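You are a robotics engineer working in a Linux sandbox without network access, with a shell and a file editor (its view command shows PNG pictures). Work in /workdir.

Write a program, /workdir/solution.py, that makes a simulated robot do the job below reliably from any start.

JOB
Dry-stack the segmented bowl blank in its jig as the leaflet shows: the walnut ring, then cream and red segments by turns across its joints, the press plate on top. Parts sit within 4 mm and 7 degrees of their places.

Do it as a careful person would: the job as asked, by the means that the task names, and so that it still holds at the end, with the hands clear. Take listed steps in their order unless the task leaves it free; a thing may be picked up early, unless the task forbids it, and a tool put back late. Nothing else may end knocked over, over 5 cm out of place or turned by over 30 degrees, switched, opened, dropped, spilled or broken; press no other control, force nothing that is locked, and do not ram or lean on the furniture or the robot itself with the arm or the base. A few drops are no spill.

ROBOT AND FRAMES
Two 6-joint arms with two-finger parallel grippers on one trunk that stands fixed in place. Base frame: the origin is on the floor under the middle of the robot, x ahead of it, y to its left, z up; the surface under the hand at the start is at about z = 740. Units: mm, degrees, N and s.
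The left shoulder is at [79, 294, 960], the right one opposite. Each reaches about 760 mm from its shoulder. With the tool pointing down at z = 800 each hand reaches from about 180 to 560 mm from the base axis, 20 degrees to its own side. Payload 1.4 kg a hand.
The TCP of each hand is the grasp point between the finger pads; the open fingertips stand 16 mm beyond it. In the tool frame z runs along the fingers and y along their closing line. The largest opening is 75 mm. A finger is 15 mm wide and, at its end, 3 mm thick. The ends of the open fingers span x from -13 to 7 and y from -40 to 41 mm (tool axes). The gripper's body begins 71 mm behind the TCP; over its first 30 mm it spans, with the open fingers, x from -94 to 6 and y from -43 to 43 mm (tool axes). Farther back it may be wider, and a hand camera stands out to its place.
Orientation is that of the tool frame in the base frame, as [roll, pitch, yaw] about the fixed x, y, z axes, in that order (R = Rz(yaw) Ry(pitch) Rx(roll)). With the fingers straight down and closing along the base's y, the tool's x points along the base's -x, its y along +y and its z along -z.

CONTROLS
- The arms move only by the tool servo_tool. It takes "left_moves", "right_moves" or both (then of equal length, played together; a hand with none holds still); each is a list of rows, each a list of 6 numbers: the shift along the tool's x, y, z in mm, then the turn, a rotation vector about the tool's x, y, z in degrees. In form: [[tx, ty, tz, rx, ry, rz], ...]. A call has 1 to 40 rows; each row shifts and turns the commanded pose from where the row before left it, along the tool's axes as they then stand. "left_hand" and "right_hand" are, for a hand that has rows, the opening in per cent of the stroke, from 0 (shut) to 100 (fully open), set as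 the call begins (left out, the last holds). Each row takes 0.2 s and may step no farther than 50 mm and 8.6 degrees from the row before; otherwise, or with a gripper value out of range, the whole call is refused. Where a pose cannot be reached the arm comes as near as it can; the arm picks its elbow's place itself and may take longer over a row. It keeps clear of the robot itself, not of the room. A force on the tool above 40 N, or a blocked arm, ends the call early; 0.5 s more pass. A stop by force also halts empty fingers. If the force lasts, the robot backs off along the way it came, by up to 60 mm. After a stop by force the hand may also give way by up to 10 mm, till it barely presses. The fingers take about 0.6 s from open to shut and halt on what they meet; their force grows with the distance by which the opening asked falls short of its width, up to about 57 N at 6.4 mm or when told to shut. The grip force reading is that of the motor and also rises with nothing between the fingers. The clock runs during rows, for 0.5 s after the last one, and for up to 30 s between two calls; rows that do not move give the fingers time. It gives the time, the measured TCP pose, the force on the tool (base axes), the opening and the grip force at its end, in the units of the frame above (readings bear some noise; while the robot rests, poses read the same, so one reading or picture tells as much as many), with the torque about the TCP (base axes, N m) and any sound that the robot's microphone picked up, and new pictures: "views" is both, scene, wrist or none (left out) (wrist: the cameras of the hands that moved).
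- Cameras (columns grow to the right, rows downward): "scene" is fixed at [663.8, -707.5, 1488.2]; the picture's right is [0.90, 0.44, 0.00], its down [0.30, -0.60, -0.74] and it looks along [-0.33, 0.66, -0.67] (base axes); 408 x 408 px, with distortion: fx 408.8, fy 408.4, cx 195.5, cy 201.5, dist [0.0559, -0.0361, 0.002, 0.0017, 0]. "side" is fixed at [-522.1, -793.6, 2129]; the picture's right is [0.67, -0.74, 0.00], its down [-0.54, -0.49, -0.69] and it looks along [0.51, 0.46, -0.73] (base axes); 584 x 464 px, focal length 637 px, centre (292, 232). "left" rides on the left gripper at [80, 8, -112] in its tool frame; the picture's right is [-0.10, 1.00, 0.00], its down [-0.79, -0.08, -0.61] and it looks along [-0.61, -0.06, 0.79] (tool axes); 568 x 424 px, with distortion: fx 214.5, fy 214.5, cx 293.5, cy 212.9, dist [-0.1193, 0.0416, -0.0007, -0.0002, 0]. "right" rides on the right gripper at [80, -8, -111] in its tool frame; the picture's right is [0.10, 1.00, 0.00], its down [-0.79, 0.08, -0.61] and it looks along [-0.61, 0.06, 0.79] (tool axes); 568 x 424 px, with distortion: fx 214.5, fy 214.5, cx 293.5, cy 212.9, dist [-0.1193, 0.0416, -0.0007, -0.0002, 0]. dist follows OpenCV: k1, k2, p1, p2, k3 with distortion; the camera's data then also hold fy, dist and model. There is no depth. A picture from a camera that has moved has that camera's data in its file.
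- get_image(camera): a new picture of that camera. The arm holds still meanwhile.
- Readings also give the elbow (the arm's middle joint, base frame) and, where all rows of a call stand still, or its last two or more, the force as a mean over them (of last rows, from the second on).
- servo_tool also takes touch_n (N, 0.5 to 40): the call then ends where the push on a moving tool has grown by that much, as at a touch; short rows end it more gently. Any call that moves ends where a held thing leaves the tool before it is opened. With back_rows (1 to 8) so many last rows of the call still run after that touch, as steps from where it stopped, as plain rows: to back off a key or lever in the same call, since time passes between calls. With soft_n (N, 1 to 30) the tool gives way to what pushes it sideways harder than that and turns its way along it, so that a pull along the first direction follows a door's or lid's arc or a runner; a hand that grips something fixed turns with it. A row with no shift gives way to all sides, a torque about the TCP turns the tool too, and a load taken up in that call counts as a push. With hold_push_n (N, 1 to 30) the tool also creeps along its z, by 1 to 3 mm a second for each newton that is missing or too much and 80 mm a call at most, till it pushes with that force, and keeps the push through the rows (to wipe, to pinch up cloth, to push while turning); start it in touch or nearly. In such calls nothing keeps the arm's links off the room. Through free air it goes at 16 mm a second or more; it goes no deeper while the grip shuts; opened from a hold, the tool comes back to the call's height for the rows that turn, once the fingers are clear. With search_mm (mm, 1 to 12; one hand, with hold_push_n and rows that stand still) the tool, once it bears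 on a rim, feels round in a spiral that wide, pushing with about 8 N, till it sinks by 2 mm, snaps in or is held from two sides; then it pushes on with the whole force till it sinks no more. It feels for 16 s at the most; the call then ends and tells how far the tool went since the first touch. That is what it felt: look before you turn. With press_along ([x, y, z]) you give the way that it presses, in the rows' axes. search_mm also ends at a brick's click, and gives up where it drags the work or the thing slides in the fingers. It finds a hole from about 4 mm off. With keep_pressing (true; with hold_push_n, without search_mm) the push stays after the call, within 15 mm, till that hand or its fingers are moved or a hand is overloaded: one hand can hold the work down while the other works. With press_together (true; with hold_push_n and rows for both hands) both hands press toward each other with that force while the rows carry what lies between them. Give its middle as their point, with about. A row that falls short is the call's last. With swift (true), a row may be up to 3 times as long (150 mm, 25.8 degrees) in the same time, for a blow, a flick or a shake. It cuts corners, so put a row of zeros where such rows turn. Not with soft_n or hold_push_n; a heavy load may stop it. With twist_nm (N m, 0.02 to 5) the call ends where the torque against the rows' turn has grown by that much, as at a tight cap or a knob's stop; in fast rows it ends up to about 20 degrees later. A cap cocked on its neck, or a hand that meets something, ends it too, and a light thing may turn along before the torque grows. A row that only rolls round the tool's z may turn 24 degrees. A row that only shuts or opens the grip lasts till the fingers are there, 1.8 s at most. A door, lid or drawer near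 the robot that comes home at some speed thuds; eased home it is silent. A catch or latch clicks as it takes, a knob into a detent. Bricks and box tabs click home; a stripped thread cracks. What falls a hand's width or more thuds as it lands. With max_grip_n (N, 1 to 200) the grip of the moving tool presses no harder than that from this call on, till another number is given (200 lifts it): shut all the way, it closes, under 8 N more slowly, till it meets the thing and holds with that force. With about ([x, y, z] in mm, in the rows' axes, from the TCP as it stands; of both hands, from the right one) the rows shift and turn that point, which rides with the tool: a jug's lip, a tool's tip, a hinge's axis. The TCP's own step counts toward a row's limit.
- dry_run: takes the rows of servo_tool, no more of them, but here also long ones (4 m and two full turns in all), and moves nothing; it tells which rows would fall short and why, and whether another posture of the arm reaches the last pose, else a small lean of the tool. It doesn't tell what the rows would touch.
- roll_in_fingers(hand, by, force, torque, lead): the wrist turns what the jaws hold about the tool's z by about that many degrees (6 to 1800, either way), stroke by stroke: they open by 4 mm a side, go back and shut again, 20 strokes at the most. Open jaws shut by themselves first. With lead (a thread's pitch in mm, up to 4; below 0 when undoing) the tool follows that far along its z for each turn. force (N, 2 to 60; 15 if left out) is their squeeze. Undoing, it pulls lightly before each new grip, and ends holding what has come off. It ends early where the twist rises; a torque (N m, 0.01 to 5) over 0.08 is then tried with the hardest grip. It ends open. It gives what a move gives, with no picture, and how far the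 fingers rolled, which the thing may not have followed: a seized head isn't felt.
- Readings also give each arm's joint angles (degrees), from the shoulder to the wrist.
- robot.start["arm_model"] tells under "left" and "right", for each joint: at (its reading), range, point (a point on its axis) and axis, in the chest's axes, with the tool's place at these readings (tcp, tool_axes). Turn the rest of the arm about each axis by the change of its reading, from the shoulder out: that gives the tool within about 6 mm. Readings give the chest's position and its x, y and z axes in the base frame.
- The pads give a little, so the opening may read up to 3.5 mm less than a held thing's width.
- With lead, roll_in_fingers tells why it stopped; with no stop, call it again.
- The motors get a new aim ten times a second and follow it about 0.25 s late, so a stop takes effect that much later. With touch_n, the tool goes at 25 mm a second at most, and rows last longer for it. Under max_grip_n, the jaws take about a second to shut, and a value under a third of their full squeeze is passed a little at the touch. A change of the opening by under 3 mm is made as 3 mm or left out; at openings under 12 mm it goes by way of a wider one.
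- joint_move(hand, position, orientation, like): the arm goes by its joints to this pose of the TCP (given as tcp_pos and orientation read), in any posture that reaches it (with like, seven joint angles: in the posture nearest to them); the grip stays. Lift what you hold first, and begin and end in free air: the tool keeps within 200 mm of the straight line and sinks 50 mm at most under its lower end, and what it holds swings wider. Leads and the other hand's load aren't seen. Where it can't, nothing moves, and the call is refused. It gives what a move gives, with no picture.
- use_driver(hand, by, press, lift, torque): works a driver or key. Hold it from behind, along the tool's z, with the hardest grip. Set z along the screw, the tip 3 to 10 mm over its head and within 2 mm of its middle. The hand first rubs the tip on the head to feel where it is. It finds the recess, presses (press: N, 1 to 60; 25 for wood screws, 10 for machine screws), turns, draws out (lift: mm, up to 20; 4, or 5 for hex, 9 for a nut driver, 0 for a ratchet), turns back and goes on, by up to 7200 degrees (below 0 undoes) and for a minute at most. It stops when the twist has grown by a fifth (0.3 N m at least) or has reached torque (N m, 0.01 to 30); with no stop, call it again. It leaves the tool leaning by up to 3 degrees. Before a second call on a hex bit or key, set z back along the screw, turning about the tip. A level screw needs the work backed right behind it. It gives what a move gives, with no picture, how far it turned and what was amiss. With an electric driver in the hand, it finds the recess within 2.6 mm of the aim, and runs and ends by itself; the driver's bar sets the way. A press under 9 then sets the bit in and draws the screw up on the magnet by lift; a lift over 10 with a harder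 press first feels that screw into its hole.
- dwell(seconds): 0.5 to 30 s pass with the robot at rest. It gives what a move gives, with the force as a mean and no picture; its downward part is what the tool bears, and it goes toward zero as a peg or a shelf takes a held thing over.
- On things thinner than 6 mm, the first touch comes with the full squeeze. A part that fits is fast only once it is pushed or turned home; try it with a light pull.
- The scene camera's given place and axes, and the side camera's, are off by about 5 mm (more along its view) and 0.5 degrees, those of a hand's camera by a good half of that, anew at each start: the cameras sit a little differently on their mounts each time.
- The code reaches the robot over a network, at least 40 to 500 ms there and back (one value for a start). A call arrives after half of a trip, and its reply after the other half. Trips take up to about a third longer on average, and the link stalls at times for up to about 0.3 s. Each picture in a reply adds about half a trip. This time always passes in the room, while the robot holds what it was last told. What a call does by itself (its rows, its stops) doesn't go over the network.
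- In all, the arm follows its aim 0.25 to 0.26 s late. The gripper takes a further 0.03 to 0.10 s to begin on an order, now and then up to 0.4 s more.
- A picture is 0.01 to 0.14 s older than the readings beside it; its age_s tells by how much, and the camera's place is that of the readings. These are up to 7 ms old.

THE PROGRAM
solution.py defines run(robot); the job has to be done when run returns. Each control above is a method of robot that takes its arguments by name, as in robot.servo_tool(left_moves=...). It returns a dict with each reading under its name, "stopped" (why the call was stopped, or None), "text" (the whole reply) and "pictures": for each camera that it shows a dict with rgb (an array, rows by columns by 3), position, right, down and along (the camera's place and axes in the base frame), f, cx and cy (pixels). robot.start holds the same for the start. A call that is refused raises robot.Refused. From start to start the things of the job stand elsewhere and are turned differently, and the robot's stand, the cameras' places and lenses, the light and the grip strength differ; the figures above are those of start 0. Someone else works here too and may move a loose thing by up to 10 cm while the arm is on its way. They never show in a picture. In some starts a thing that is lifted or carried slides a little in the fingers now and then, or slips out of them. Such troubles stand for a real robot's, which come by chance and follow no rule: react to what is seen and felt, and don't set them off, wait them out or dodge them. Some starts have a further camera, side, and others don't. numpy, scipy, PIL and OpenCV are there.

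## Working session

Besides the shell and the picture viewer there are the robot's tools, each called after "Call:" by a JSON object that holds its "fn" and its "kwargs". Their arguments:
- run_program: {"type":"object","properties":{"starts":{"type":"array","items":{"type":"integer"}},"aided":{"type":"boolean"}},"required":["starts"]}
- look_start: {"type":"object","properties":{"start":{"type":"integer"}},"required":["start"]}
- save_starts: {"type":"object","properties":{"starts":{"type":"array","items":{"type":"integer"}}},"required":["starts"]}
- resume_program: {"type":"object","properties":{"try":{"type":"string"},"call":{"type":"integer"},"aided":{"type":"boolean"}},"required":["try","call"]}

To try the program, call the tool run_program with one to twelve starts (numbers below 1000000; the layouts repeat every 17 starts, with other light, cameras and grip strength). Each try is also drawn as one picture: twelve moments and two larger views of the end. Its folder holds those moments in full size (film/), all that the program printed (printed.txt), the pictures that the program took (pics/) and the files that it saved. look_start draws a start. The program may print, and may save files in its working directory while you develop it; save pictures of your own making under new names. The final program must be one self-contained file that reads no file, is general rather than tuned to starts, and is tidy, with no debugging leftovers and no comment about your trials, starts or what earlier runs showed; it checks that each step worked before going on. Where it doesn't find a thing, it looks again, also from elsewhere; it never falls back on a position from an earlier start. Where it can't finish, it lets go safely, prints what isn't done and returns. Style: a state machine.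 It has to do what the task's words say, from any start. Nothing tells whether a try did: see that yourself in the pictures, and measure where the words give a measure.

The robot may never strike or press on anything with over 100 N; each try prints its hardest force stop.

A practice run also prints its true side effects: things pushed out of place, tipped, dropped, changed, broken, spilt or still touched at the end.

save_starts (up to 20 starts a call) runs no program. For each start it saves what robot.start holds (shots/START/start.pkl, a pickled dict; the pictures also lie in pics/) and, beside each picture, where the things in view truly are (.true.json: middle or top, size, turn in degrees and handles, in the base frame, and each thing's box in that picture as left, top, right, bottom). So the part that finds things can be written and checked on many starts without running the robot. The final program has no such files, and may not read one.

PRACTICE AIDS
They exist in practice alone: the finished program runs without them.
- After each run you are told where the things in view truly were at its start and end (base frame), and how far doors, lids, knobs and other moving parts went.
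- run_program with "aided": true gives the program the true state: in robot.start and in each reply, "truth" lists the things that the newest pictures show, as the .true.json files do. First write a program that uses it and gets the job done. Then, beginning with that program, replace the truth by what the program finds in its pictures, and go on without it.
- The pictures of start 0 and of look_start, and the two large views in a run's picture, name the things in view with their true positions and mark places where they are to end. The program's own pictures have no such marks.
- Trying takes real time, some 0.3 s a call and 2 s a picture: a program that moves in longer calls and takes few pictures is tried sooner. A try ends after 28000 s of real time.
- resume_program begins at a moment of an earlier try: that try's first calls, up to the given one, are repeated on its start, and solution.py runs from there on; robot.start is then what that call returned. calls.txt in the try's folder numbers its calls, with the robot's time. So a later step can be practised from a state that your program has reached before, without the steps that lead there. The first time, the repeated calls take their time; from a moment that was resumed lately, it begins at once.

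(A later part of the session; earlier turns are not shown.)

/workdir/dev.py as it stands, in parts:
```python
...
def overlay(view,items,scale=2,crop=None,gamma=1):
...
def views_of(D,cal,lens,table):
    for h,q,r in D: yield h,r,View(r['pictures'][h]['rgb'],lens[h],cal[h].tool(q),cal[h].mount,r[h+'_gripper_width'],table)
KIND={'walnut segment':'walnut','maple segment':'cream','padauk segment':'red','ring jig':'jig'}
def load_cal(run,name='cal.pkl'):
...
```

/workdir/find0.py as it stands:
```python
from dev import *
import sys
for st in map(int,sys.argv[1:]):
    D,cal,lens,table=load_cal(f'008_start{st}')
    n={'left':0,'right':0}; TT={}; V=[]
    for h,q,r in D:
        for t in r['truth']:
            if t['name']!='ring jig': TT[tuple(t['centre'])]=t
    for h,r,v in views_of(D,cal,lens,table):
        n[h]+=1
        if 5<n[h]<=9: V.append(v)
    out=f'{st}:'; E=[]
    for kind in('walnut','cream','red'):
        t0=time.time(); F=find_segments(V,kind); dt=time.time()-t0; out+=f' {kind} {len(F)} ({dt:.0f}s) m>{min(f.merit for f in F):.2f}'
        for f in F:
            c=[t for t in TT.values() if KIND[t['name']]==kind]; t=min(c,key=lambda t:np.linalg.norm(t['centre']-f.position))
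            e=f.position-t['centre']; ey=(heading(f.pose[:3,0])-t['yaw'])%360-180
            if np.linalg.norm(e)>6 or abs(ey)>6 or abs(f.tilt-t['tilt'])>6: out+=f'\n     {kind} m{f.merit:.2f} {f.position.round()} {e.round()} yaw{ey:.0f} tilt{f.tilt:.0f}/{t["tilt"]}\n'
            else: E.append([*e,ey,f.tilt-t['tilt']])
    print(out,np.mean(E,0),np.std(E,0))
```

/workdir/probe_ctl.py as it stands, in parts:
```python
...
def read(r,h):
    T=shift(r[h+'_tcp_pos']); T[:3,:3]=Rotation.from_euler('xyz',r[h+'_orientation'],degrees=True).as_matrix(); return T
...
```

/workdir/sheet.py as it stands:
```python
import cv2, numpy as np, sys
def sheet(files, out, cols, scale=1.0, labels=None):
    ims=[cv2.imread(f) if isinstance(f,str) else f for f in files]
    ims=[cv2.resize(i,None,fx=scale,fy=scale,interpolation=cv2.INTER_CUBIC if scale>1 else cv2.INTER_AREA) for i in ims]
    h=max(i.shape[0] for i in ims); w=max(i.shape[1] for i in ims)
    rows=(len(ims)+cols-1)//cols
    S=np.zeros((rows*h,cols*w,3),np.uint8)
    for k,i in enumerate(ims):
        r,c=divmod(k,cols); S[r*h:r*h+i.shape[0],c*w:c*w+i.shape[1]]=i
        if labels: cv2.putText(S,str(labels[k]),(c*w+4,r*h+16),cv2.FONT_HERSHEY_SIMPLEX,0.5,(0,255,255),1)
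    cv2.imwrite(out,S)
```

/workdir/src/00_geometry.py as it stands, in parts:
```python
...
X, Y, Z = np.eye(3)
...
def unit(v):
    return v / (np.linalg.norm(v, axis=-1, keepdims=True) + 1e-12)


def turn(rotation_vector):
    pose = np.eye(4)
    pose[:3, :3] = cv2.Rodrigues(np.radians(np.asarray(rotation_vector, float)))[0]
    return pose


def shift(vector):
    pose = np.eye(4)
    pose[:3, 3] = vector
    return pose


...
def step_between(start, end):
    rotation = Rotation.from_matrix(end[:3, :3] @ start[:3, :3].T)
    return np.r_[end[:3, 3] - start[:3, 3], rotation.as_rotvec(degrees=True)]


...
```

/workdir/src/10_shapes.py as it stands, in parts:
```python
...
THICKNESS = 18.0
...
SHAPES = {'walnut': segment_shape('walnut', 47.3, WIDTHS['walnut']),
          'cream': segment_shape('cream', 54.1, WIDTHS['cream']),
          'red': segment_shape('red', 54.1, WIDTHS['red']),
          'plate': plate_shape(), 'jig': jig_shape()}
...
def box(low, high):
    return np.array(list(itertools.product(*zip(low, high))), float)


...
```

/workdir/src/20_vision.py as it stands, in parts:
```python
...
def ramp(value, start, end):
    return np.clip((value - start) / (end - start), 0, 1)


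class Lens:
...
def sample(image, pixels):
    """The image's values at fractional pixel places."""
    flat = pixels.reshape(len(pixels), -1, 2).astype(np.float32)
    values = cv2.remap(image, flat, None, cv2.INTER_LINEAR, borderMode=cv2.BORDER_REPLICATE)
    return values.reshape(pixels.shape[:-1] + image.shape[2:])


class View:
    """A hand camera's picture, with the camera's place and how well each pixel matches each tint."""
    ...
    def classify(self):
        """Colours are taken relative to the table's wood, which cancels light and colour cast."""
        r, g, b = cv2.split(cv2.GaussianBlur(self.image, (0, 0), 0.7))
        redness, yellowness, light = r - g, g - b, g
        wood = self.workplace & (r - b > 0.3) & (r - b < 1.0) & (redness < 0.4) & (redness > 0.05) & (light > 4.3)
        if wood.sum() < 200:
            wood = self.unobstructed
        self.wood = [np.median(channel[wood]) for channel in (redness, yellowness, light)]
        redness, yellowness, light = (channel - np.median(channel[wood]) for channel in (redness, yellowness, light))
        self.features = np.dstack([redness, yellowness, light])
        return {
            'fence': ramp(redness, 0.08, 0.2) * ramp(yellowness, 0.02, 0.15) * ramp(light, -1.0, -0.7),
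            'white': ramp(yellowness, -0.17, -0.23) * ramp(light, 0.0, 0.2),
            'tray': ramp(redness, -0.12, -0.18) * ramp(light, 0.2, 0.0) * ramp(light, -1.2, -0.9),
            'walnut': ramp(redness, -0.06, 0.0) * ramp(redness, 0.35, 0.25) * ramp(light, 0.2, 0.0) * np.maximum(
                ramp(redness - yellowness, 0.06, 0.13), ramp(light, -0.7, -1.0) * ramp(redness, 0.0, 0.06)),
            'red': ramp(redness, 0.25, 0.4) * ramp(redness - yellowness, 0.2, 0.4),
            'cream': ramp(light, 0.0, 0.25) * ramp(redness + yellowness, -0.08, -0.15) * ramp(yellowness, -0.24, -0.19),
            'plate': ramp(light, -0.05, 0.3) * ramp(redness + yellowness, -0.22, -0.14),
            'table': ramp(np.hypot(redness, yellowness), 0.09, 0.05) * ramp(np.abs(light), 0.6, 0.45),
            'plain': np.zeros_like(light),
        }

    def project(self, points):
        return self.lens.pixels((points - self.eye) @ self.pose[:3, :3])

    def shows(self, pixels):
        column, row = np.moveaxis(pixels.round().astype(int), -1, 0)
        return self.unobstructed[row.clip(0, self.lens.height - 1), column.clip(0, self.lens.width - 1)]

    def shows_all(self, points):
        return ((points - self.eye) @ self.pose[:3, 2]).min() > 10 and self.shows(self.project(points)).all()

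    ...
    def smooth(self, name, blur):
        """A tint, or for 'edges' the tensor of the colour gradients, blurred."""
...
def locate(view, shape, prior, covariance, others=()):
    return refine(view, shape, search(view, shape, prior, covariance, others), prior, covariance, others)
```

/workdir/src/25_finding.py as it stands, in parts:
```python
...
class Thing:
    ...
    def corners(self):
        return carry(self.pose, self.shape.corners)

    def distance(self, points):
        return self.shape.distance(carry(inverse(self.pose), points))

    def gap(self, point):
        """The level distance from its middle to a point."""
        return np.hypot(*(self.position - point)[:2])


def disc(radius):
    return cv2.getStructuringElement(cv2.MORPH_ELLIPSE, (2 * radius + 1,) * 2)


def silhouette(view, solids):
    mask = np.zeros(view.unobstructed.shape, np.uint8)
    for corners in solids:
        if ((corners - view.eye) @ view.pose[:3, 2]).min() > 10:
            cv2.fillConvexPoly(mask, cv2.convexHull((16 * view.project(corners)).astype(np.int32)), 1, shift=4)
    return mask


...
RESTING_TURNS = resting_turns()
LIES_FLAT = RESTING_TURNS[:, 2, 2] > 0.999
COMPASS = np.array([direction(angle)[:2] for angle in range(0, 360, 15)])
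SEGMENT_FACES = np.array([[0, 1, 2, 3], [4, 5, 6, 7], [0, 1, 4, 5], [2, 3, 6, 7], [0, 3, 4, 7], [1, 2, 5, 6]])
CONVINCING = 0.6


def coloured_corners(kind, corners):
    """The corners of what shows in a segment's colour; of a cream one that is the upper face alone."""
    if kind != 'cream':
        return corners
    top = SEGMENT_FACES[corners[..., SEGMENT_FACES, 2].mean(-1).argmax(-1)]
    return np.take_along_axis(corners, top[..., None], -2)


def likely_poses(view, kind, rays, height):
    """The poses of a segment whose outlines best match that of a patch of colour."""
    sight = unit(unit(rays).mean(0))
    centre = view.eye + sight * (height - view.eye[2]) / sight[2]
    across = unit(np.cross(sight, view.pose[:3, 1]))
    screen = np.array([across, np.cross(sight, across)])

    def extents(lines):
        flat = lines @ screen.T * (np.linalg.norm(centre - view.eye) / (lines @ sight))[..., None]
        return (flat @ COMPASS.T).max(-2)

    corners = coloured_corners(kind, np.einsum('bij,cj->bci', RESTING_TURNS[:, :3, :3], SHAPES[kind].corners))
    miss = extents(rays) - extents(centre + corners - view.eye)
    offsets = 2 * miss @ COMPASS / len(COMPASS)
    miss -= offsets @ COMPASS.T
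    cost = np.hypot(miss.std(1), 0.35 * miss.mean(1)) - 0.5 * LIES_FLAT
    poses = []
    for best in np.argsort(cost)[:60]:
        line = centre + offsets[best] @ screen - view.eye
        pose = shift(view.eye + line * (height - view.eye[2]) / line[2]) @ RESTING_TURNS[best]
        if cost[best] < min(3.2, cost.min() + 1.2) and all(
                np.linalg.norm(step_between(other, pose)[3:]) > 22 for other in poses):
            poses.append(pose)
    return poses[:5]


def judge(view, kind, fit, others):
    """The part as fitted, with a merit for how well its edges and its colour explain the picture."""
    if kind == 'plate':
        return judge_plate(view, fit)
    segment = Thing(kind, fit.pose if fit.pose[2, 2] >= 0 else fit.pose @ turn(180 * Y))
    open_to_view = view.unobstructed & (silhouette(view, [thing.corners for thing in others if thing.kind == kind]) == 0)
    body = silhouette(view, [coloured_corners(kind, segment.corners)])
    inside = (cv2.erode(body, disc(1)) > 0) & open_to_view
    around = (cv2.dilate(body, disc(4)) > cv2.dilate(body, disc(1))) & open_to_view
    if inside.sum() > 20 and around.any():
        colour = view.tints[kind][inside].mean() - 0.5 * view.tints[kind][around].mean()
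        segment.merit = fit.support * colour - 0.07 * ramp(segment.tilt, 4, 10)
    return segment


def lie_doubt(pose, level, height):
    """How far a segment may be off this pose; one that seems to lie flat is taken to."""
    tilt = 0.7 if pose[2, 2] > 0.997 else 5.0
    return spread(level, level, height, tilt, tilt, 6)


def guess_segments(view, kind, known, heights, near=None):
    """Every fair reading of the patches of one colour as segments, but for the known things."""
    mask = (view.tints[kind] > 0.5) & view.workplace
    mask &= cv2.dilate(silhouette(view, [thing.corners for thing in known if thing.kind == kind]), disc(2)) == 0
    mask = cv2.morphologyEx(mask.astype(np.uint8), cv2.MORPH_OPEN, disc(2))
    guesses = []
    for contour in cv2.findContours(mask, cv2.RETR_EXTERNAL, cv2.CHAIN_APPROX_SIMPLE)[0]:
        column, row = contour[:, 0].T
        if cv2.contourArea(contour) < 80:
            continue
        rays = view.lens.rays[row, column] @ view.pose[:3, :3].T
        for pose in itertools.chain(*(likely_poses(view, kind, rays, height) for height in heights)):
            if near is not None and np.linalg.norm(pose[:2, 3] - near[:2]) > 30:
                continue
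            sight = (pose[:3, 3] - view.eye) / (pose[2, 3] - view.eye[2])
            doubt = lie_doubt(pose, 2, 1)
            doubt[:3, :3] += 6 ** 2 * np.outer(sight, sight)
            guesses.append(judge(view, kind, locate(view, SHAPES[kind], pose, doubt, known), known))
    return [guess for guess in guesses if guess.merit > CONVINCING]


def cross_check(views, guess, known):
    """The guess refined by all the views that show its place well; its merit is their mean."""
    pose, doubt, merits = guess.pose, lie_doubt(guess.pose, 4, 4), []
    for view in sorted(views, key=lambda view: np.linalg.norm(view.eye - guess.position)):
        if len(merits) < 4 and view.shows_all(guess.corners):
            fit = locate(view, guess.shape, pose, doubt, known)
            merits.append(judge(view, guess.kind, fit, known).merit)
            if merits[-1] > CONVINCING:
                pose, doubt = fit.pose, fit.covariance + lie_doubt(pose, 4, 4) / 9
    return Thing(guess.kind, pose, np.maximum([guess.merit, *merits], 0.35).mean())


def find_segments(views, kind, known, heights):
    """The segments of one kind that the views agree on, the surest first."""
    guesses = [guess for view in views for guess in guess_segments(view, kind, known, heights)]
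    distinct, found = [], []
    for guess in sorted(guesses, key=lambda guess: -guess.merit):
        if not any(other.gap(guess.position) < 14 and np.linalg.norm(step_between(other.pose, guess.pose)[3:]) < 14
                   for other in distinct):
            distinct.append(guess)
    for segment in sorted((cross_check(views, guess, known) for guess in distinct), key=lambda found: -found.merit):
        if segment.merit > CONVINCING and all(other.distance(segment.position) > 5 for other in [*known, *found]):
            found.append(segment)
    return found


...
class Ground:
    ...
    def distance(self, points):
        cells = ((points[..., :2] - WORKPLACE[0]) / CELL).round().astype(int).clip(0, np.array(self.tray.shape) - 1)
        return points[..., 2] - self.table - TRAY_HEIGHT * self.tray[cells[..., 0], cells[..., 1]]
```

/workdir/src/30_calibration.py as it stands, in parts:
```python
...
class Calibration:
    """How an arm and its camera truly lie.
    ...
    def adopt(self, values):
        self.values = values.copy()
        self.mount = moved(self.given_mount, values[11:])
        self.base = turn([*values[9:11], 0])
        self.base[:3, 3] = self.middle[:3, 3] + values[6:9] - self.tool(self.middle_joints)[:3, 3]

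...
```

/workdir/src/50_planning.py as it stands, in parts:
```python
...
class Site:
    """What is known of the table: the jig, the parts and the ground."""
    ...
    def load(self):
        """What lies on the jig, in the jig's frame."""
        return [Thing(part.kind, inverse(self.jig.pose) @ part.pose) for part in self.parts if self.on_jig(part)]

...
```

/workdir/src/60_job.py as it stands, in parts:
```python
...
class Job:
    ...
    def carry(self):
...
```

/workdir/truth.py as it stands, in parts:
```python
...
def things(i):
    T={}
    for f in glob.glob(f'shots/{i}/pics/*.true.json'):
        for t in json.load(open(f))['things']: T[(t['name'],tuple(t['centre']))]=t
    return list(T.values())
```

Call:
{"fn": "run_program", "kwargs": {"starts": [0,12], "aided": true}}

```text
start 0: the program ran to its end; ended at 1140 s after 505 calls; force stops 0; side effects: none; picture: runs/011_start0/film.png
truly, at the start (base frame, mm): ring jig middle [455.0, 64.0, 779.0], turned -30.0 degrees; walnut segment middle [319.0, 264.0, 758.0], turned 85.0 degrees; walnut segment middle [331.0, 390.0, 758.0], turned -93.0 degrees; walnut segment middle [320.0, 512.0, 758.0], turned -50.0 degrees; walnut segment middle [394.0, 302.0, 758.0], turned -92.0 degrees; walnut segment middle [370.0, 385.0, 758.0], turned -89.0 degrees; walnut segment middle [383.0, 509.0, 758.0], turned 55.0 degrees; walnut segment middle [444.0, 302.0, 758.0], turned 85.0 degrees; walnut segment middle [517.0, 281.0, 758.0], turned -143.0 degrees; maple segment middle [315.0, -212.0, 758.0], turned 33.0 degrees; padauk segment middle [311.0, -303.0, 758.0], turned -121.0 degrees; maple segment middle [406.0, -183.0, 758.0], turned 166.0 degrees; padauk segment middle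 [391.0, -356.0, 749.0], turned -89.0 degrees; maple segment middle [473.0, -156.0, 758.0], turned -96.0 degrees; padauk segment middle [473.0, -260.0, 758.0], turned -89.0 degrees; maple segment middle [537.0, -156.0, 758.0], turned -95.0 degrees
truly, at the end (base frame, mm): ring jig middle [455.0, 64.0, 779.0], turned -30.0 degrees; walnut segment middle [476.0, 104.0, 775.0], turned 150.0 degrees; walnut segment middle [414.0, 87.0, 775.0], turned -120.0 degrees; walnut segment middle [465.0, 19.0, 775.0], turned 14.0 degrees; walnut segment middle [410.0, 53.0, 775.0], turned -75.0 degrees; walnut segment middle [442.0, 108.0, 775.0], turned -165.0 degrees; walnut segment middle [493.0, 40.0, 775.0], turned 60.0 degrees; walnut segment middle [431.0, 25.0, 775.0], turned -31.0 degrees; walnut segment middle [499.0, 76.0, 775.0], turned 107.0 degrees; maple segment middle [315.0, -212.0, 758.0], turned 33.0 degrees; padauk segment middle [311.0, -303.0, 758.0], turned -121.0 degrees; maple segment middle [414.0, 31.0, 793.0], turned -53.0 degrees; padauk segment middle [391.0, -356.0, 749.0], turned -89.0 degrees; maple segment middle [473.0, -156.0, 758.0], turned -96.0 degrees; padauk segment middle [473.0, -260.0, 758.0], turned -89.0 degrees; maple segment middle [537.0, -156.0, 758.0], turned -95.0 degrees

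start 12: the program ran to its end; ended at 661 s after 384 calls; force stops 0; side effects: sg walnut3 is still touched; picture: runs/011_start12/film.png
truly, at the start (base frame, mm): ring jig middle [315.0, 97.0, 779.0], turned 41.0 degrees; walnut segment middle [220.0, 329.0, 758.0], turned -95.0 degrees; walnut segment middle [234.0, 397.0, 758.0], turned -153.0 degrees; walnut segment middle [223.0, 478.0, 758.0], turned 40.0 degrees; walnut segment middle [280.0, 323.0, 758.0], turned -100.0 degrees; walnut segment middle [289.0, 412.0, 758.0], turned -93.0 degrees; walnut segment middle [298.0, 502.0, 758.0], turned -99.0 degrees; walnut segment middle [344.0, 316.0, 758.0], turned -92.0 degrees; walnut segment middle [414.0, 347.0, 758.0], turned -87.0 degrees; maple segment middle [232.0, -193.0, 758.0], turned 3.0 degrees; padauk segment middle [236.0, -273.0, 758.0], turned 163.0 degrees; maple segment middle [307.0, -110.0, 758.0], turned -82.0 degrees; padauk segment middle [311.0, -214.0, 758.0], turned -88.0 degrees; maple segment middle [371.0, -107.0, 758.0], turned -94.0 degrees; padauk segment middle [375.0, -211.0, 758.0], turned -87.0 degrees; maple segment middle [456.0, -91.0, 758.0], turned -114.0 degrees
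truly, at the end (base frame, mm): ring jig middle [315.0, 97.0, 779.0], turned 41.0 degrees; walnut segment middle [220.0, 329.0, 758.0], turned -95.0 degrees; walnut segment middle [286.0, 133.0, 775.0], turned -139.0 degrees; walnut segment middle [269.0, 102.0, 775.0], turned -95.0 degrees; walnut segment middle [288.0, 404.0, 963.0], turned -156.0 degrees; walnut segment middle [361.0, 95.0, 775.0], turned 86.0 degrees; walnut segment middle [344.0, 129.0, 775.0], turned 141.0 degrees; walnut segment middle [279.0, 68.0, 775.0], turned -50.0 degrees; walnut segment middle [311.0, 52.0, 775.0], turned -5.0 degrees; maple segment middle [232.0, -193.0, 758.0], turned 3.0 degrees; padauk segment middle [236.0, -273.0, 758.0], turned 163.0 degrees; maple segment middle [307.0, -110.0, 758.0], turned -82.0 degrees; padauk segment middle [311.0, -214.0, 758.0], turned -88.0 degrees; maple segment middle [371.0, -107.0, 758.0], turned -94.0 degrees; padauk segment middle [375.0, -211.0, 758.0], turned -87.0 degrees; maple segment middle [456.0, -91.0, 758.0], turned -114.0 degrees
```

```bash
cd /workdir; for s in 0 12; do grep -v '^ *$' runs/011_start$s/printed.txt | grep -v -E '\] (approach|carry|release|fit_segment) $' | cut -c1-160 | head -70; done
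```

```text
[28 72s 12c] calibrate 
[53 129s 40c] survey [('walnut', 8), ('cream', 4), ('red', 4), ('plate', 1)] merit 0.76
[53 129s 40c] plan walnut [370.8 389.1 758.4] tilt 1 left cost 1.1 lean 0 -> jig [ 0.  45.9  9. ]
[61 171s 40c] grip width 23.0
[85 206s 41c] inspect miss [ 1.  -0.5 -0.5  0.  -0.4  0.3]
[85 206s 41c] plan walnut [331.8 394.8 758.4] tilt 1 left cost 1.1 lean 0 -> jig [-32.5  32.5   9. ]
[93 223s 42c] grip width 23.0
[106 245s 42c] inspect miss [-1.4 -0.3  1.2 -0.2  0.1 -2.2]
[106 245s 43c] plan walnut [393.1 304.  758.4] tilt 1 left cost 1.1 lean 0 -> jig [-45.9  -0.    9. ]
[114 265s 43c] grip width 23.0
[132 292s 43c] inspect miss [-0.5 -1.2  0.6 -0.   0.4  0.2]
[132 292s 44c] plan walnut [442.7 303.8 758.4] tilt 1 left cost 1.2 lean 0 -> jig [32.5 32.5  9. ]
[140 308s 44c] grip width 23.0
fit_segment: the part is blocked on its way
[155 332s 44c] recover 
[160 343s 44c] set_aside 
[164 349s 44c] inspect 
[164 349s 44c] plan walnut [334.5  45.8 748.5] tilt 0 left cost 1.2 lean 0 -> spot [331.   46.  749.4]
[189 403s 69c] survey [('walnut', 8), ('cream', 4), ('red', 4), ('plate', 1)] merit 0.80
[189 403s 69c] plan walnut [318.2 265.1 758.4] tilt 0 left cost 1.5 lean 10 -> jig [32.5 32.5  9. ]
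[198 448s 69c] grip width 23.0
[220 480s 70c] inspect miss [ 0.  -0.4  0.2 -0.  -0.1 -2.8]
[220 480s 71c] plan walnut [333.7  46.5 749.4] tilt 0 right cost 1.1 lean 0 -> jig [-32.5 -32.5   9. ]
[229 504s 71c] grip width 23.0
[253 541s 72c] inspect miss [-1.7 -0.7  0.   0.   0.2 -0.3]
[253 541s 72c] plan walnut [517.9 281.6 758.4] tilt 1 left cost 1.4 lean 10 -> jig [45.9 -0.   9. ]
[262 566s 72c] grip width 23.0
[285 600s 73c] inspect miss [-2.6  0.1  2.3 -0.2  0.2 -0.3]
[285 600s 73c] plan walnut [319.8 512.8 758.4] tilt 0 left cost 1.4 lean 10 -> jig [  0.  -45.9   9. ]
[293 619s 73c] grip width 23.0
[311 649s 74c] inspect miss [-0.2  0.1 -0.9  0.1  0.1 -0.1]
[311 649s 74c] plan walnut [383.2 509.4 758.4] tilt 0 left cost 1.4 lean 0 -> jig [ 32.5 -32.5   9. ]
[320 668s 74c] grip width 23.0
[349 709s 75c] inspect miss [ 1.9 -0.8  1.1  0.1 -0.   2.3]
[349 709s 75c] plan cream [ 536.7 -156.1  758.4] tilt 1 right cost 0.2 lean 0 -> jig [-49.2 -20.4  27. ]
approach: the cream part is not where it was
[355 726s 75c] recover 
[380 780s 103c] survey [('walnut', 8), ('cream', 4), ('red', 4), ('plate', 1)] merit 0.80
[380 780s 103c] plan cream [ 404.2 -184.5  758.4] tilt 0 right cost 0.4 lean 10 -> jig [-49.2 -20.4  27. ]
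[389 825s 103c] grip width 25.0
[411 860s 104c] inspect miss [-0.9 -0.2 -1.  -0.2  0.   0. ]
inspect: the cream part is not where it was
[412 862s 104c] recover 
[437 917s 131c] survey [('walnut', 8), ('cream', 4), ('red', 4), ('plate', 1)] merit 0.80
[437 917s 131c] plan cream [ 315.4 -211.8  758.4] tilt 0 right cost 1.5 lean 10 -> jig [ 20.4 -49.2  27. ]
approach: the cream part is not where it was
[443 953s 131c] recover 
[468 1008s 157c] survey [('walnut', 8), ('cream', 4), ('red', 4), ('plate', 1)] merit 0.80
[468 1008s 157c] plan cream [ 537.  -155.9  758.4] tilt 1 right cost 2.4 lean 20 -> jig [-20.4  49.2  27. ]
approach: the cream part is not where it was
[474 1047s 157c] recover 
[499 1101s 179c] survey [('walnut', 8), ('cream', 4), ('red', 4), ('plate', 1)] merit 0.80
[499 1101s 179c] plan cream [ 474.7 -156.4  758.4] tilt 0 right cost 2.3 lean 20 -> jig [-20.4  49.2  27. ]
approach: the cream part is not where it was
not done: 3 x cream not in place
not done: 4 x red not in place
not done: 1 x plate not in place
[505 1140s 180c] finish 
[29 73s 12c] calibrate 
[54 128s 39c] survey [('walnut', 8), ('cream', 4), ('red', 4), ('plate', 1)] merit 0.84
[54 128s 39c] plan walnut [284.2 414.1 758.5] tilt 1 left cost 1.1 lean 0 -> jig [-0.  45.9  9. ]
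[63 170s 40c] grip width 23.2
[85 200s 41c] inspect miss [-0.3 -0.5 -0.5  0.4  0.  -0. ]
[85 200s 41c] plan walnut [293.1 504.3 758.5] tilt 0 left cost 1.1 lean 0 -> jig [32.5 32.5  9. ]
[94 217s 41c] grip width 23.1
[133 265s 42c] inspect miss [-1.6 -1.6  0.4 -0.1 -0.2  0.5]
[133 265s 43c] plan walnut [315.1 142.2 774.5] tilt 0 left cost 1.7 lean 0 -> jig [45.9  0.   9. ]
[142 280s 43c] grip width 23.1
[178 324s 44c] inspect miss [ 0.1  0.3 -0.4 -0.4 -0.1  0.1]
[178 324s 44c] plan walnut [229.  397.7 758.5] tilt 1 left cost 1.1 lean 0 -> jig [ 32.5 -32.5   9. ]
[186 341s 44c] grip width 23.1
[209 374s 45c] inspect miss [-2.8 -0.5  2.5 -0.1 -0.4 -2.5]
[209 374s 45c] plan walnut [346.8  64.5 777.8] tilt 0 left cost 1.8 lean 10 -> jig [-32.5  32.5   9. ]
[218 395s 45c] grip width 23.1
[239 428s 46c] inspect miss [ 0.2  0.2 -0.8  0.3  0.  -1. ]
[239 428s 46c] plan walnut [218.4 477.7 758.5] tilt 0 left cost 1.1 lean 0 -> jig [-45.9   0.    9. ]
[247 447s 46c] grip width 23.1
[263 473s 47c] inspect miss [-0.1 -0.2 -1.5  0.4 -0.   0.6]
[263 473s 47c] plan walnut [343.2 316.4 758.5] tilt 1 left cost 1.1 lean 0 -> jig [-32.5 -32.5   9. ]
[272 490s 47c] grip width 23.2
[294 520s 48c] inspect miss [-0.5  0.1 -0.8 -0.3 -0.2 -0.9]
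[294 520s 48c] plan walnut [413.8 349.3 758.5] tilt 1 left cost 1.1 lean 0 -> jig [ -0.  -45.9   9. ]
[303 537s 49c] grip width 23.3
[328 571s 50c] inspect miss [ 0.3 -0.4  0.1 -0.1  0.1 -0.9]
[328 571s 50c] plan walnut [275.4 323.8 758.5] tilt 0 left cost 1.4 lean 10 -> jig [-0.  45.9  9. ]
[343 594s 50c] grip width 23.1
fit_segment: the part is blocked on its way
[357 614s 50c] recover 
[362 626s 50c] set_aside 
set_aside: the left arm did not get where it was sent
[362 626s 50c] recover 
[367 633s 50c] set_aside 
set_aside: the left arm did not get where it was sent
[367 633s 51c] recover 
[372 639s 51c] set_aside 
set_aside: the left arm did not get where it was sent
[372 639s 51c] recover 
[377 645s 51c] set_aside 
set_aside: the left arm did not get where it was sent
[377 645s 51c] recover 
[382 651s 51c] set_aside 
set_aside: the left arm did not get where it was sent
not done: 2 x walnut not in place
not done: 4 x cream not in place
not done: 4 x red not in place
not done: 1 x plate not in place
[384 661s 51c] finish 
```

```bash
cd /workdir; cat >> dev.py <<'E'
class Run:
    def __init__(s,name):
        d=pickle.load(open(f'runs/{name}/log.pkl','rb')); s.log=d['log']; s.start=d['start']; s.cal={}
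        s.lens={h:Lens(d['start']['pictures'][h]) for h in('left','right')}
        for h,(v,m) in d['cal'].items(): s.cal[h]=Calibration(1 if h=='left' else -1,m); s.cal[h].adopt(v)
        s.views=[e for e in s.log if e['type']=='view']
    def view(s,e):
        if isinstance(e,int): e=min(s.views,key=lambda v:abs(v['n']-e))
        return View(cv2.imdecode(e['jpg'],1),s.lens[e['arm']],e['tool'],e['mount'],e['opening'],e['table'])
    def entry(s,n): return min(s.views,key=lambda v:abs(v['n']-n))
    def after(s,e,kind):
        return next((x['after'] for x in s.log if x['type']==kind and x['n']==e['n']),None)
def tpose(t):
    if t['name']=='ring jig': return shift([*t['centre'][:2],765.5])@turn(t['yaw']*Z)
    return shift(t['centre'])@turn((t['yaw']+180)*Z)
def tnear(e,kind,pos):
    c=[t for t in e['truth'] or [] if KIND.get(t['name'])==kind]
    return min(c,key=lambda t:np.linalg.norm(t['centre']-pos)) if c else None
def site_of(b,arms=None):
    S=Site(arms); S.jig=Thing('jig',b['jig']); S.parts=[Thing(k,p) for k,p in b['parts']]; return S
E
cat > a1.py <<'E'
from dev import *
R=Run('011_start0'); ims=[]
for n in (354,411,442):
    e=R.entry(n); v=R.view(e); print(e['n'],e['state'],np.array(v.wood))
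    for k,p in e['before']['parts']:
        if k=='cream' and v.shows_all(p[None,:3,3]): print('  ',p[:3,3],sample(v.features,v.project(carry(p,9*Z[None]))))
    ims+=[overlay(v,[],1)[:300],cv2.cvtColor((v.tints['cream']*255).astype(np.uint8),8)[:300]]
sheet(ims,'v/t.png',2,.8)
E
python a1.py
```

```text
354 approach [0.18 0.33 4.79]
   [ 405.65 -184.84  758.42] [[-0.1  -0.12  0.48]]
   [ 316.52 -211.77  758.42] [[-0.08 -0.07  0.34]]
   [ 536.75 -156.1   758.42] [[-0.07 -0.06  0.12]]
   [ 474.89 -156.74  758.42] [[-0.1  -0.12  0.48]]
411 inspect [0.18 0.32 4.85]
   [413.02  32.45 792.3 ] [[-0.09 -0.08  0.22]]
442 approach [0.18 0.33 4.85]
   [ 315.41 -211.8   758.42] [[-0.06 -0.06  0.  ]]
```

View /workdir/v/t.png

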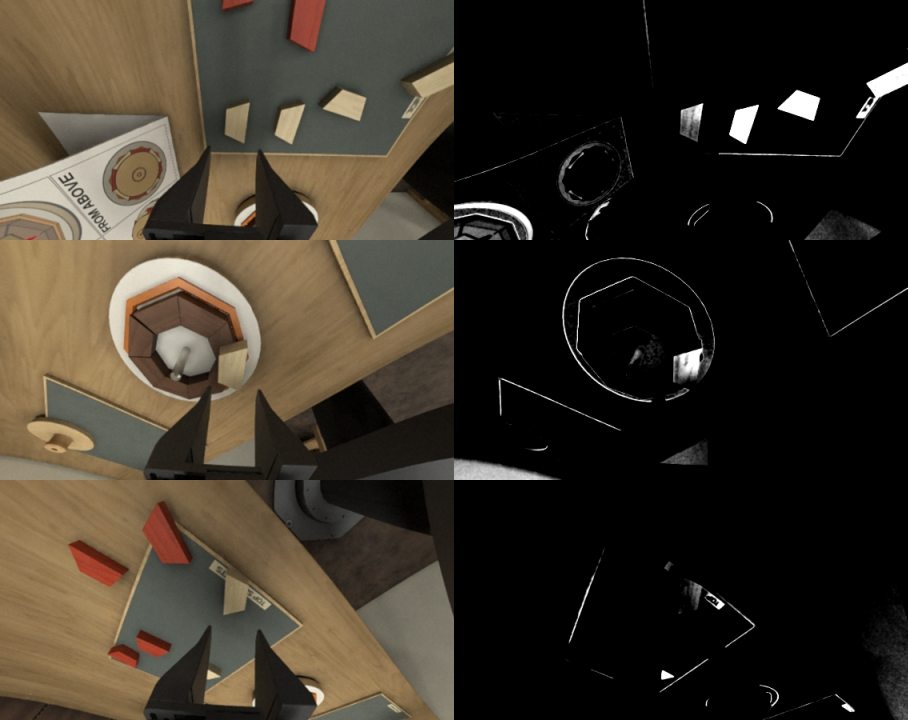

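```bash
cd /workdir; cat > a1.py <<'E'
from dev import *
ims=[]
def show(v):
    r,y,l=cv2.split(cv2.GaussianBlur(v.features,(0,0),.6))
    m=ramp(r+y,-.05,-.11)*ramp(y,-.22,-.17)*ramp(r+y-.15*l,-.42,-.32)*ramp(l,-1.0,-.7)*v.unobstructed
    return [overlay(v,[],1)[:290],cv2.cvtColor((m*255).astype(np.uint8),8)[:290]]
R=Run('011_start0')
for n in (354,442): ims+=show(R.view(n))
for st,i in ((11,9),(13,10),(9,6),(14,9)):
    D,cal,lens,table=load_cal(f'008_start{st}'); h,r,v=next(views_of([[x for x in D if x[0]=='right'][i]],cal,lens,table)); ims+=show(v)
sheet(ims,'v/t.png',4,.6)
E
python a1.py
```

```text
(no output)
```

View /workdir/v/t.png

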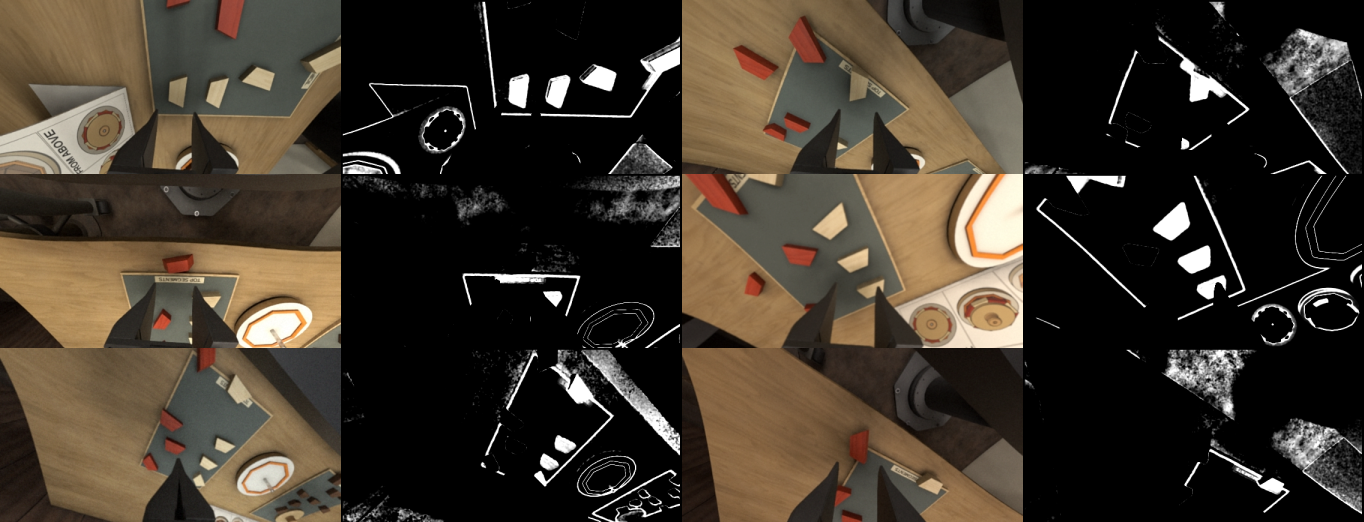

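```bash
cd /workdir; python - <<'E'
s=open('src/20_vision.py').read()
a=s.index("            'cream':"); b=s.index("            'plate'")
s=s[:a]+"""            'cream': ramp(hue, -0.05, -0.11) * ramp(hue - 0.15 * light, -0.5, -0.4) * ramp(yellowness, -0.22, -0.17)
            * ramp(light, -1.0, -0.7),
"""+s[b:]
s=s.replace("ramp(redness + yellowness, -0.22, -0.14)","ramp(hue, -0.22, -0.14)")
s=s.replace("        self.features = np.dstack","        hue = redness + yellowness\n        self.features = np.dstack")
open('src/20_vision.py','w').write(s)
s=open('src/25_finding.py').read()
a=s.index("def coloured_corners"); b=s.index("def likely_poses")
s=s[:a]+s[b:]
s=s.replace("coloured_corners(kind, np.einsum('bij,cj->bci', RESTING_TURNS[:, :3, :3], SHAPES[kind].corners))","np.einsum('bij,cj->bci', RESTING_TURNS[:, :3, :3], SHAPES[kind].corners)")
s=s.replace("[coloured_corners(kind, segment.corners)]","[segment.corners]")
s=s.replace(s[s.index("SEGMENT_FACES ="):s.index("CONVINCING =")],"")
s=s.replace("def judge(view",'''def swept_poses(view, kind, rays, height):
    """The poses of a flat segment, anywhere on a patch of colour, whose top best matches the picture's edges."""
    top = height + THICKNESS / 2
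    centres = np.unique(((view.eye + rays * (top - view.eye[2]) / rays[:, 2:]) / 3).round(), axis=0) * [3, 3, 0] + height * Z
    if not 0 < len(centres) < 700:
        return []
    shape, turns = SHAPES[kind], RESTING_TURNS[LIES_FLAT]
    upper = shape.points[:, 2] > THICKNESS / 2 - 0.1
    points, tangents = (np.einsum('bij,pj->bpi', turns[:, :3, :3], v[upper]) for v in (shape.points, shape.tangents))
    middle = centres.mean(0) + points
    x, y = np.moveaxis(unit(view.project(middle + tangents) - view.project(middle)), -1, 0)
    tensor = sample(view.smooth('edges', 1.6), view.project(centres[:, None, None] + points))
    score = np.einsum('cbpk,bpk->cb', tensor, np.dstack([y * y - 0.25, -x * y, x * x - 0.25]))
    ranking = zip(*np.unravel_index(np.argsort(-score, axis=None)[:80], score.shape))
    return distinct([shift(centres[c]) @ turns[b] for c, b in ranking], 4)


def judge(view''')
a=s.index("    poses = []\n    for best in np.argsort(cost)"); b=s.index("def swept_poses")
s=s[:a]+'''    lines = centre + offsets @ screen - view.eye
    places = view.eye + lines * (height - view.eye[2]) / lines[:, 2:]
    return distinct([shift(places[best]) @ RESTING_TURNS[best] for best in np.argsort(cost)[:60]
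                     if cost[best] < min(3.2, cost.min() + 1.2)], 5)


'''+s[b:]
s=s.replace("def likely_poses",'''def distinct(poses, count, apart=22):
    """The first few poses that differ from all before them."""
    chosen = []
    for pose in poses:
        if len(chosen) < count and all(np.linalg.norm(step_between(other, pose)) > apart for other in chosen):
            chosen.append(pose)
    return chosen


def likely_poses''')
a=s.index("def guess_segments"); b=s.index("def cross_check")
s=s[:a]+'''def try_pose(view, kind, pose, known):
    sight = (pose[:3, 3] - view.eye) / (pose[2, 3] - view.eye[2])
    doubt = lie_doubt(pose, 2, 1)
    doubt[:3, :3] += 6 ** 2 * np.outer(sight, sight)
    return judge(view, kind, locate(view, SHAPES[kind], pose, doubt, known), known)


def guess_segments(view, kind, known, heights, near=None):
    """Every fair reading of the patches of one colour as segments, but for the known things."""
    mask = (view.tints[kind] > 0.5) & view.workplace
    mask &= cv2.dilate(silhouette(view, [thing.corners for thing in known if thing.kind == kind]), disc(2)) == 0
    if near is not None:
        mask &= silhouette(view, [near + box((-45, -45, -15), (45, 45, 15))]) > 0
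    count, patches = cv2.connectedComponents(cv2.morphologyEx(mask.astype(np.uint8), cv2.MORPH_OPEN, disc(3)))
    guesses = []
    for label in range(1, count):
        patch = (patches == label).astype(np.uint8)
        if not 100 < patch.sum() < 12000:
            continue
        whole = cv2.dilate(patch, disc(3)) & mask
        core = cv2.erode(patch, disc(3))
        for method, pixels in ((likely_poses, whole > cv2.erode(whole, disc(1))), (swept_poses, core > 0)):
            rays = view.lens.rays[pixels] @ view.pose[:3, :3].T
            tried = [try_pose(view, kind, pose, known) for height in heights for pose in method(view, kind, rays, height)]
            guesses += [guess for guess in tried if guess.merit > CONVINCING]
            if any(guess.merit > 0.8 for guess in tried):
                break
    return [guess for guess in guesses if near is None or guess.gap(near) < 30]


'''+s[b:]
a=s.index("    distinct, found = [], []"); b=s.index("    for segment in sorted((cross_check")
s=s[:a]+'''    guesses.sort(key=lambda guess: -guess.merit)
    poses, found = distinct([guess.pose for guess in guesses], 60, 16), []
    guesses = [guess for guess in guesses if any(guess.pose is pose for pose in poses)]
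'''+s[b:].replace("for guess in distinct)","for guess in guesses)")
s=s.replace("colour = view.tints[kind][inside].mean() - 0.5 * view.tints[kind][around].mean()","colour = ramp(view.tints[kind][inside].mean(), 0, 0.8) - 0.4 * view.tints[kind][around].mean()")
open('src/25_finding.py','w').write(s)
E
sed -i 's/find_segments(V,kind)/find_segments(V,kind,[],[table+17])/' find0.py
export OMP_NUM_THREADS=1; (python find0.py 1 4 7 9 & python find0.py 10 11 13 14; wait) | grep -v '^$' | grep -v 'red m0.* tilt[0-2]/0'
```

```text
1: walnut 8 (5s) m>0.93 cream 8 (6s) m>0.68
     cream m0.82 [ 253. -146.  751.] [-42.  -7.  -7.] yaw172 tilt84/0
     cream m0.79 [244. 374. 747.] [-115.  480.  -11.] yaw174 tilt85/0
     cream m0.69 [ 253. -177.  747.] [-42. -38. -11.] yaw-17 tilt84/0
     cream m0.68 [208. 304. 755.] [-151.  410.   -3.] yaw160 tilt90/0
 red 4 (4s) m>0.98
 [-0.3   0.21 -2.   -0.1   0.57] [1.19 1.19 0.81 0.56 0.54]
4: walnut 8 (5s) m>0.97 cream 5 (5s) m>0.65
     cream m0.83 [238. 383. 754.] [-102.  451.   -4.] yaw-83 tilt89/0
     cream m0.65 [ 247. -207.  756.] [ 23. -95.   0.] yaw-179 tilt78/20
 red 5 (4s) m>0.64
     red m1.00 [ 441. -233.  758.] [ 29. -60.  -0.] yaw49 tilt0/0
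     red m0.64 [687. 256. 755.] [275. 429.  -3.] yaw-173 tilt45/0
 [-0.03  1.2  -0.25  0.24  0.48] [1.72 0.83 1.13 0.43 0.28]
7: walnut 9 (5s) m>0.72
     walnut m0.72 [313. 437. 774.] [-5.  1. 16.] yaw-1 tilt33/0
 cream 4 (5s) m>0.83 red 4 (4s) m>0.92
     red m1.00 [ 497. -254.  748.] [-14. -90. -10.] yaw-147 tilt0/0
 [-0.55  0.82 -1.92 -0.3   0.72] [1.54 0.99 0.7  1.37 0.64]
9: walnut 8 (4s) m>0.89
     walnut m1.00 [228. 450. 750.] [-2.  2. -8.] yaw0 tilt0/0
     walnut m0.91 [190. 366. 747.] [ -3.  -2. -11.] yaw1 tilt0/0
 cream 5 (5s) m>0.60
     cream m0.60 [560. 424. 763.] [129. 455.   5.] yaw22 tilt0/0
 red 4 (3s) m>0.90
     red m0.90 [ 183. -209.  748.] [ -1. -11.  -8.] yaw-0 tilt22/22
 [-0.48  0.6  -1.09  0.36  0.7 ] [1.01 1.88 1.75 0.88 0.31]
10: walnut 8 (6s) m>0.89 cream 6 (6s) m>0.61
     cream m0.81 [285. 304. 749.] [-124.  510.   -9.] yaw-3 tilt75/0
     cream m0.61 [669. 125. 754.] [196. 331.  -4.] yaw-150 tilt0/0
 red 5 (4s) m>0.61
     red m0.61 [ 440. -387.  760.] [-1. 25. 11.] yaw52 tilt40/0
 [ 0.77 -0.45 -0.78 -0.09  0.73] [1.59 1.2  1.17 0.54 0.52]
11: walnut 8 (7s) m>0.89
     walnut m0.89 [336. 597. 753.] [ 4.  4. -3.] yaw-1 tilt27/28
 cream 6 (5s) m>0.84
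     cream m0.86 [293. 426. 753.] [-37. 474.  -5.] yaw-13 tilt79/0
     cream m0.84 [296. 467. 752.] [-34. 515.  -6.] yaw33 tilt102/0
 red 4 (2s) m>0.93
     red m1.00 [ 511. -138.  754.] [49. 60. -4.] yaw36 tilt0/0
 [ 0.37  0.04 -1.92 -0.55  0.48] [2.22 1.62 0.82 0.57 0.36]
13: walnut 8 (7s) m>0.95 cream 6 (6s) m>0.64
     cream m0.77 [325. 344. 756.] [-134.  550.   -2.] yaw165 tilt75/0
     cream m0.64 [333. 389. 738.] [-126.  595.  -20.] yaw-53 tilt97/0
 red 4 (4s) m>0.91
 [ 0.08 -1.49 -1.21 -0.62  1.22] [2.39 1.41 1.68 0.87 0.54]
14: walnut 8 (4s) m>0.92 cream 6 (5s) m>0.62
     cream m0.65 [ 286. -235.  750.] [  6. -47.  -8.] yaw-3 tilt76/0
     cream m0.62 [680.  92. 757.] [160. 259.  -1.] yaw-142 tilt26/0
 red 4 (3s) m>0.92
     red m0.92 [ 283. -352.  754.] [-6. -1. -1.] yaw0 tilt20/20
 [-0.37 -0.46 -0.44 -0.8   0.72] [1.91 1.01 0.32 0.49 0.46]
```

```bash
cd /workdir; python - <<'E'
s=open('src/25_finding.py').read()
s=s.replace("colour = ramp(view.tints[kind][inside].mean(), 0, 0.8) - 0.4 * view.tints[kind][around].mean()","colour = ramp(view.tints[kind][inside].mean(), 0, 0.92) - 0.4 * view.tints[kind][around].mean()")
s=s.replace("segment.merit = fit.support * colour - 0.07","segment.merit = fit.support * colour * solidity(view, segment) - 0.07")
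s=s.replace("def judge(view",'''def solidity(view, segment):
    """Near 1 where a segment's sides are darker than its top, as they are not on anything printed."""
    faces = segment.corners[SEGMENT_FACES]
    middles = faces.mean(1)
    normals = unit(np.cross(faces[:, 2] - faces[:, 0], faces[:, 3] - faces[:, 1]))
    light = sample(view.image, view.project((faces + 2 * middles[:, None]) / 3)).mean((1, 2))
    shown = ((normals * unit(view.eye - middles)).sum(1) > 0.25) & view.shows(view.project(middles))
    top, sides = shown & (normals[:, 2] > 0.8), shown & (normals[:, 2] < 0.45)
    if not top.any() or not sides.any():
        return 1.0
    return 0.5 + 0.5 * ramp(light[top].max() - light[sides].min(), 0.1, 0.3)


def judge(view''')
s=s.replace("CONVINCING =","SEGMENT_FACES = np.array([[3, 2, 1, 0], [4, 5, 6, 7], [0, 1, 5, 4], [1, 2, 6, 5], [2, 3, 7, 6], [3, 0, 4, 7]])\nCONVINCING =")
s=s.replace("other.distance(segment.position) > 5 for","other.distance(segment.position) > 7.5 for")
open('src/25_finding.py','w').write(s)
E
export OMP_NUM_THREADS=1; (python find0.py 1 4 7 9 & python find0.py 10 11 13 14; wait) | grep -v '^$' | grep -v 'red m[01].* tilt[0-2]/0' | grep -v '^ \['
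```

```text
1: walnut 8 (6s) m>0.91 cream 5 (5s) m>0.74
     cream m0.74 [244. 374. 747.] [-115.  480.  -11.] yaw174 tilt85/0
 red 4 (4s) m>0.98
4: walnut 8 (5s) m>0.90 cream 4 (4s) m>0.82
     cream m0.83 [238. 398. 752.] [-102.  466.   -6.] yaw98 tilt88/0
 red 4 (3s) m>0.92
7: walnut 8 (5s) m>0.86 cream 4 (5s) m>0.83 red 4 (3s) m>0.89
9: walnut 8 (4s) m>0.86
     walnut m1.00 [228. 450. 750.] [-2.  2. -8.] yaw0 tilt0/0
     walnut m0.91 [190. 366. 747.] [ -3.  -2. -11.] yaw1 tilt0/0
 cream 4 (4s) m>0.66
     cream m0.66 [ 196. -116.  756.] [-2. -5. -2.] yaw-180 tilt0/0
 red 4 (3s) m>0.90
     red m0.90 [ 183. -209.  748.] [ -1. -11.  -8.] yaw-0 tilt22/22
10: walnut 8 (6s) m>0.88 cream 4 (5s) m>0.79 red 4 (4s) m>0.90
11: walnut 8 (6s) m>0.89
     walnut m0.89 [336. 597. 753.] [ 4.  4. -3.] yaw-1 tilt27/28
 cream 5 (3s) m>0.69
     cream m0.69 [296. 441. 752.] [-34. 489.  -6.] yaw170 tilt80/0
 red 4 (2s) m>0.93
13: walnut 8 (7s) m>0.91 cream 5 (4s) m>0.62
     cream m0.62 [325. 339. 758.] [-134.  545.   -0.] yaw167 tilt88/0
 red 4 (3s) m>0.88
14: walnut 8 (4s) m>0.89 cream 4 (4s) m>0.70 red 4 (3s) m>0.90
     red m0.90 [ 283. -352.  754.] [-6. -1. -1.] yaw0 tilt20/20
```

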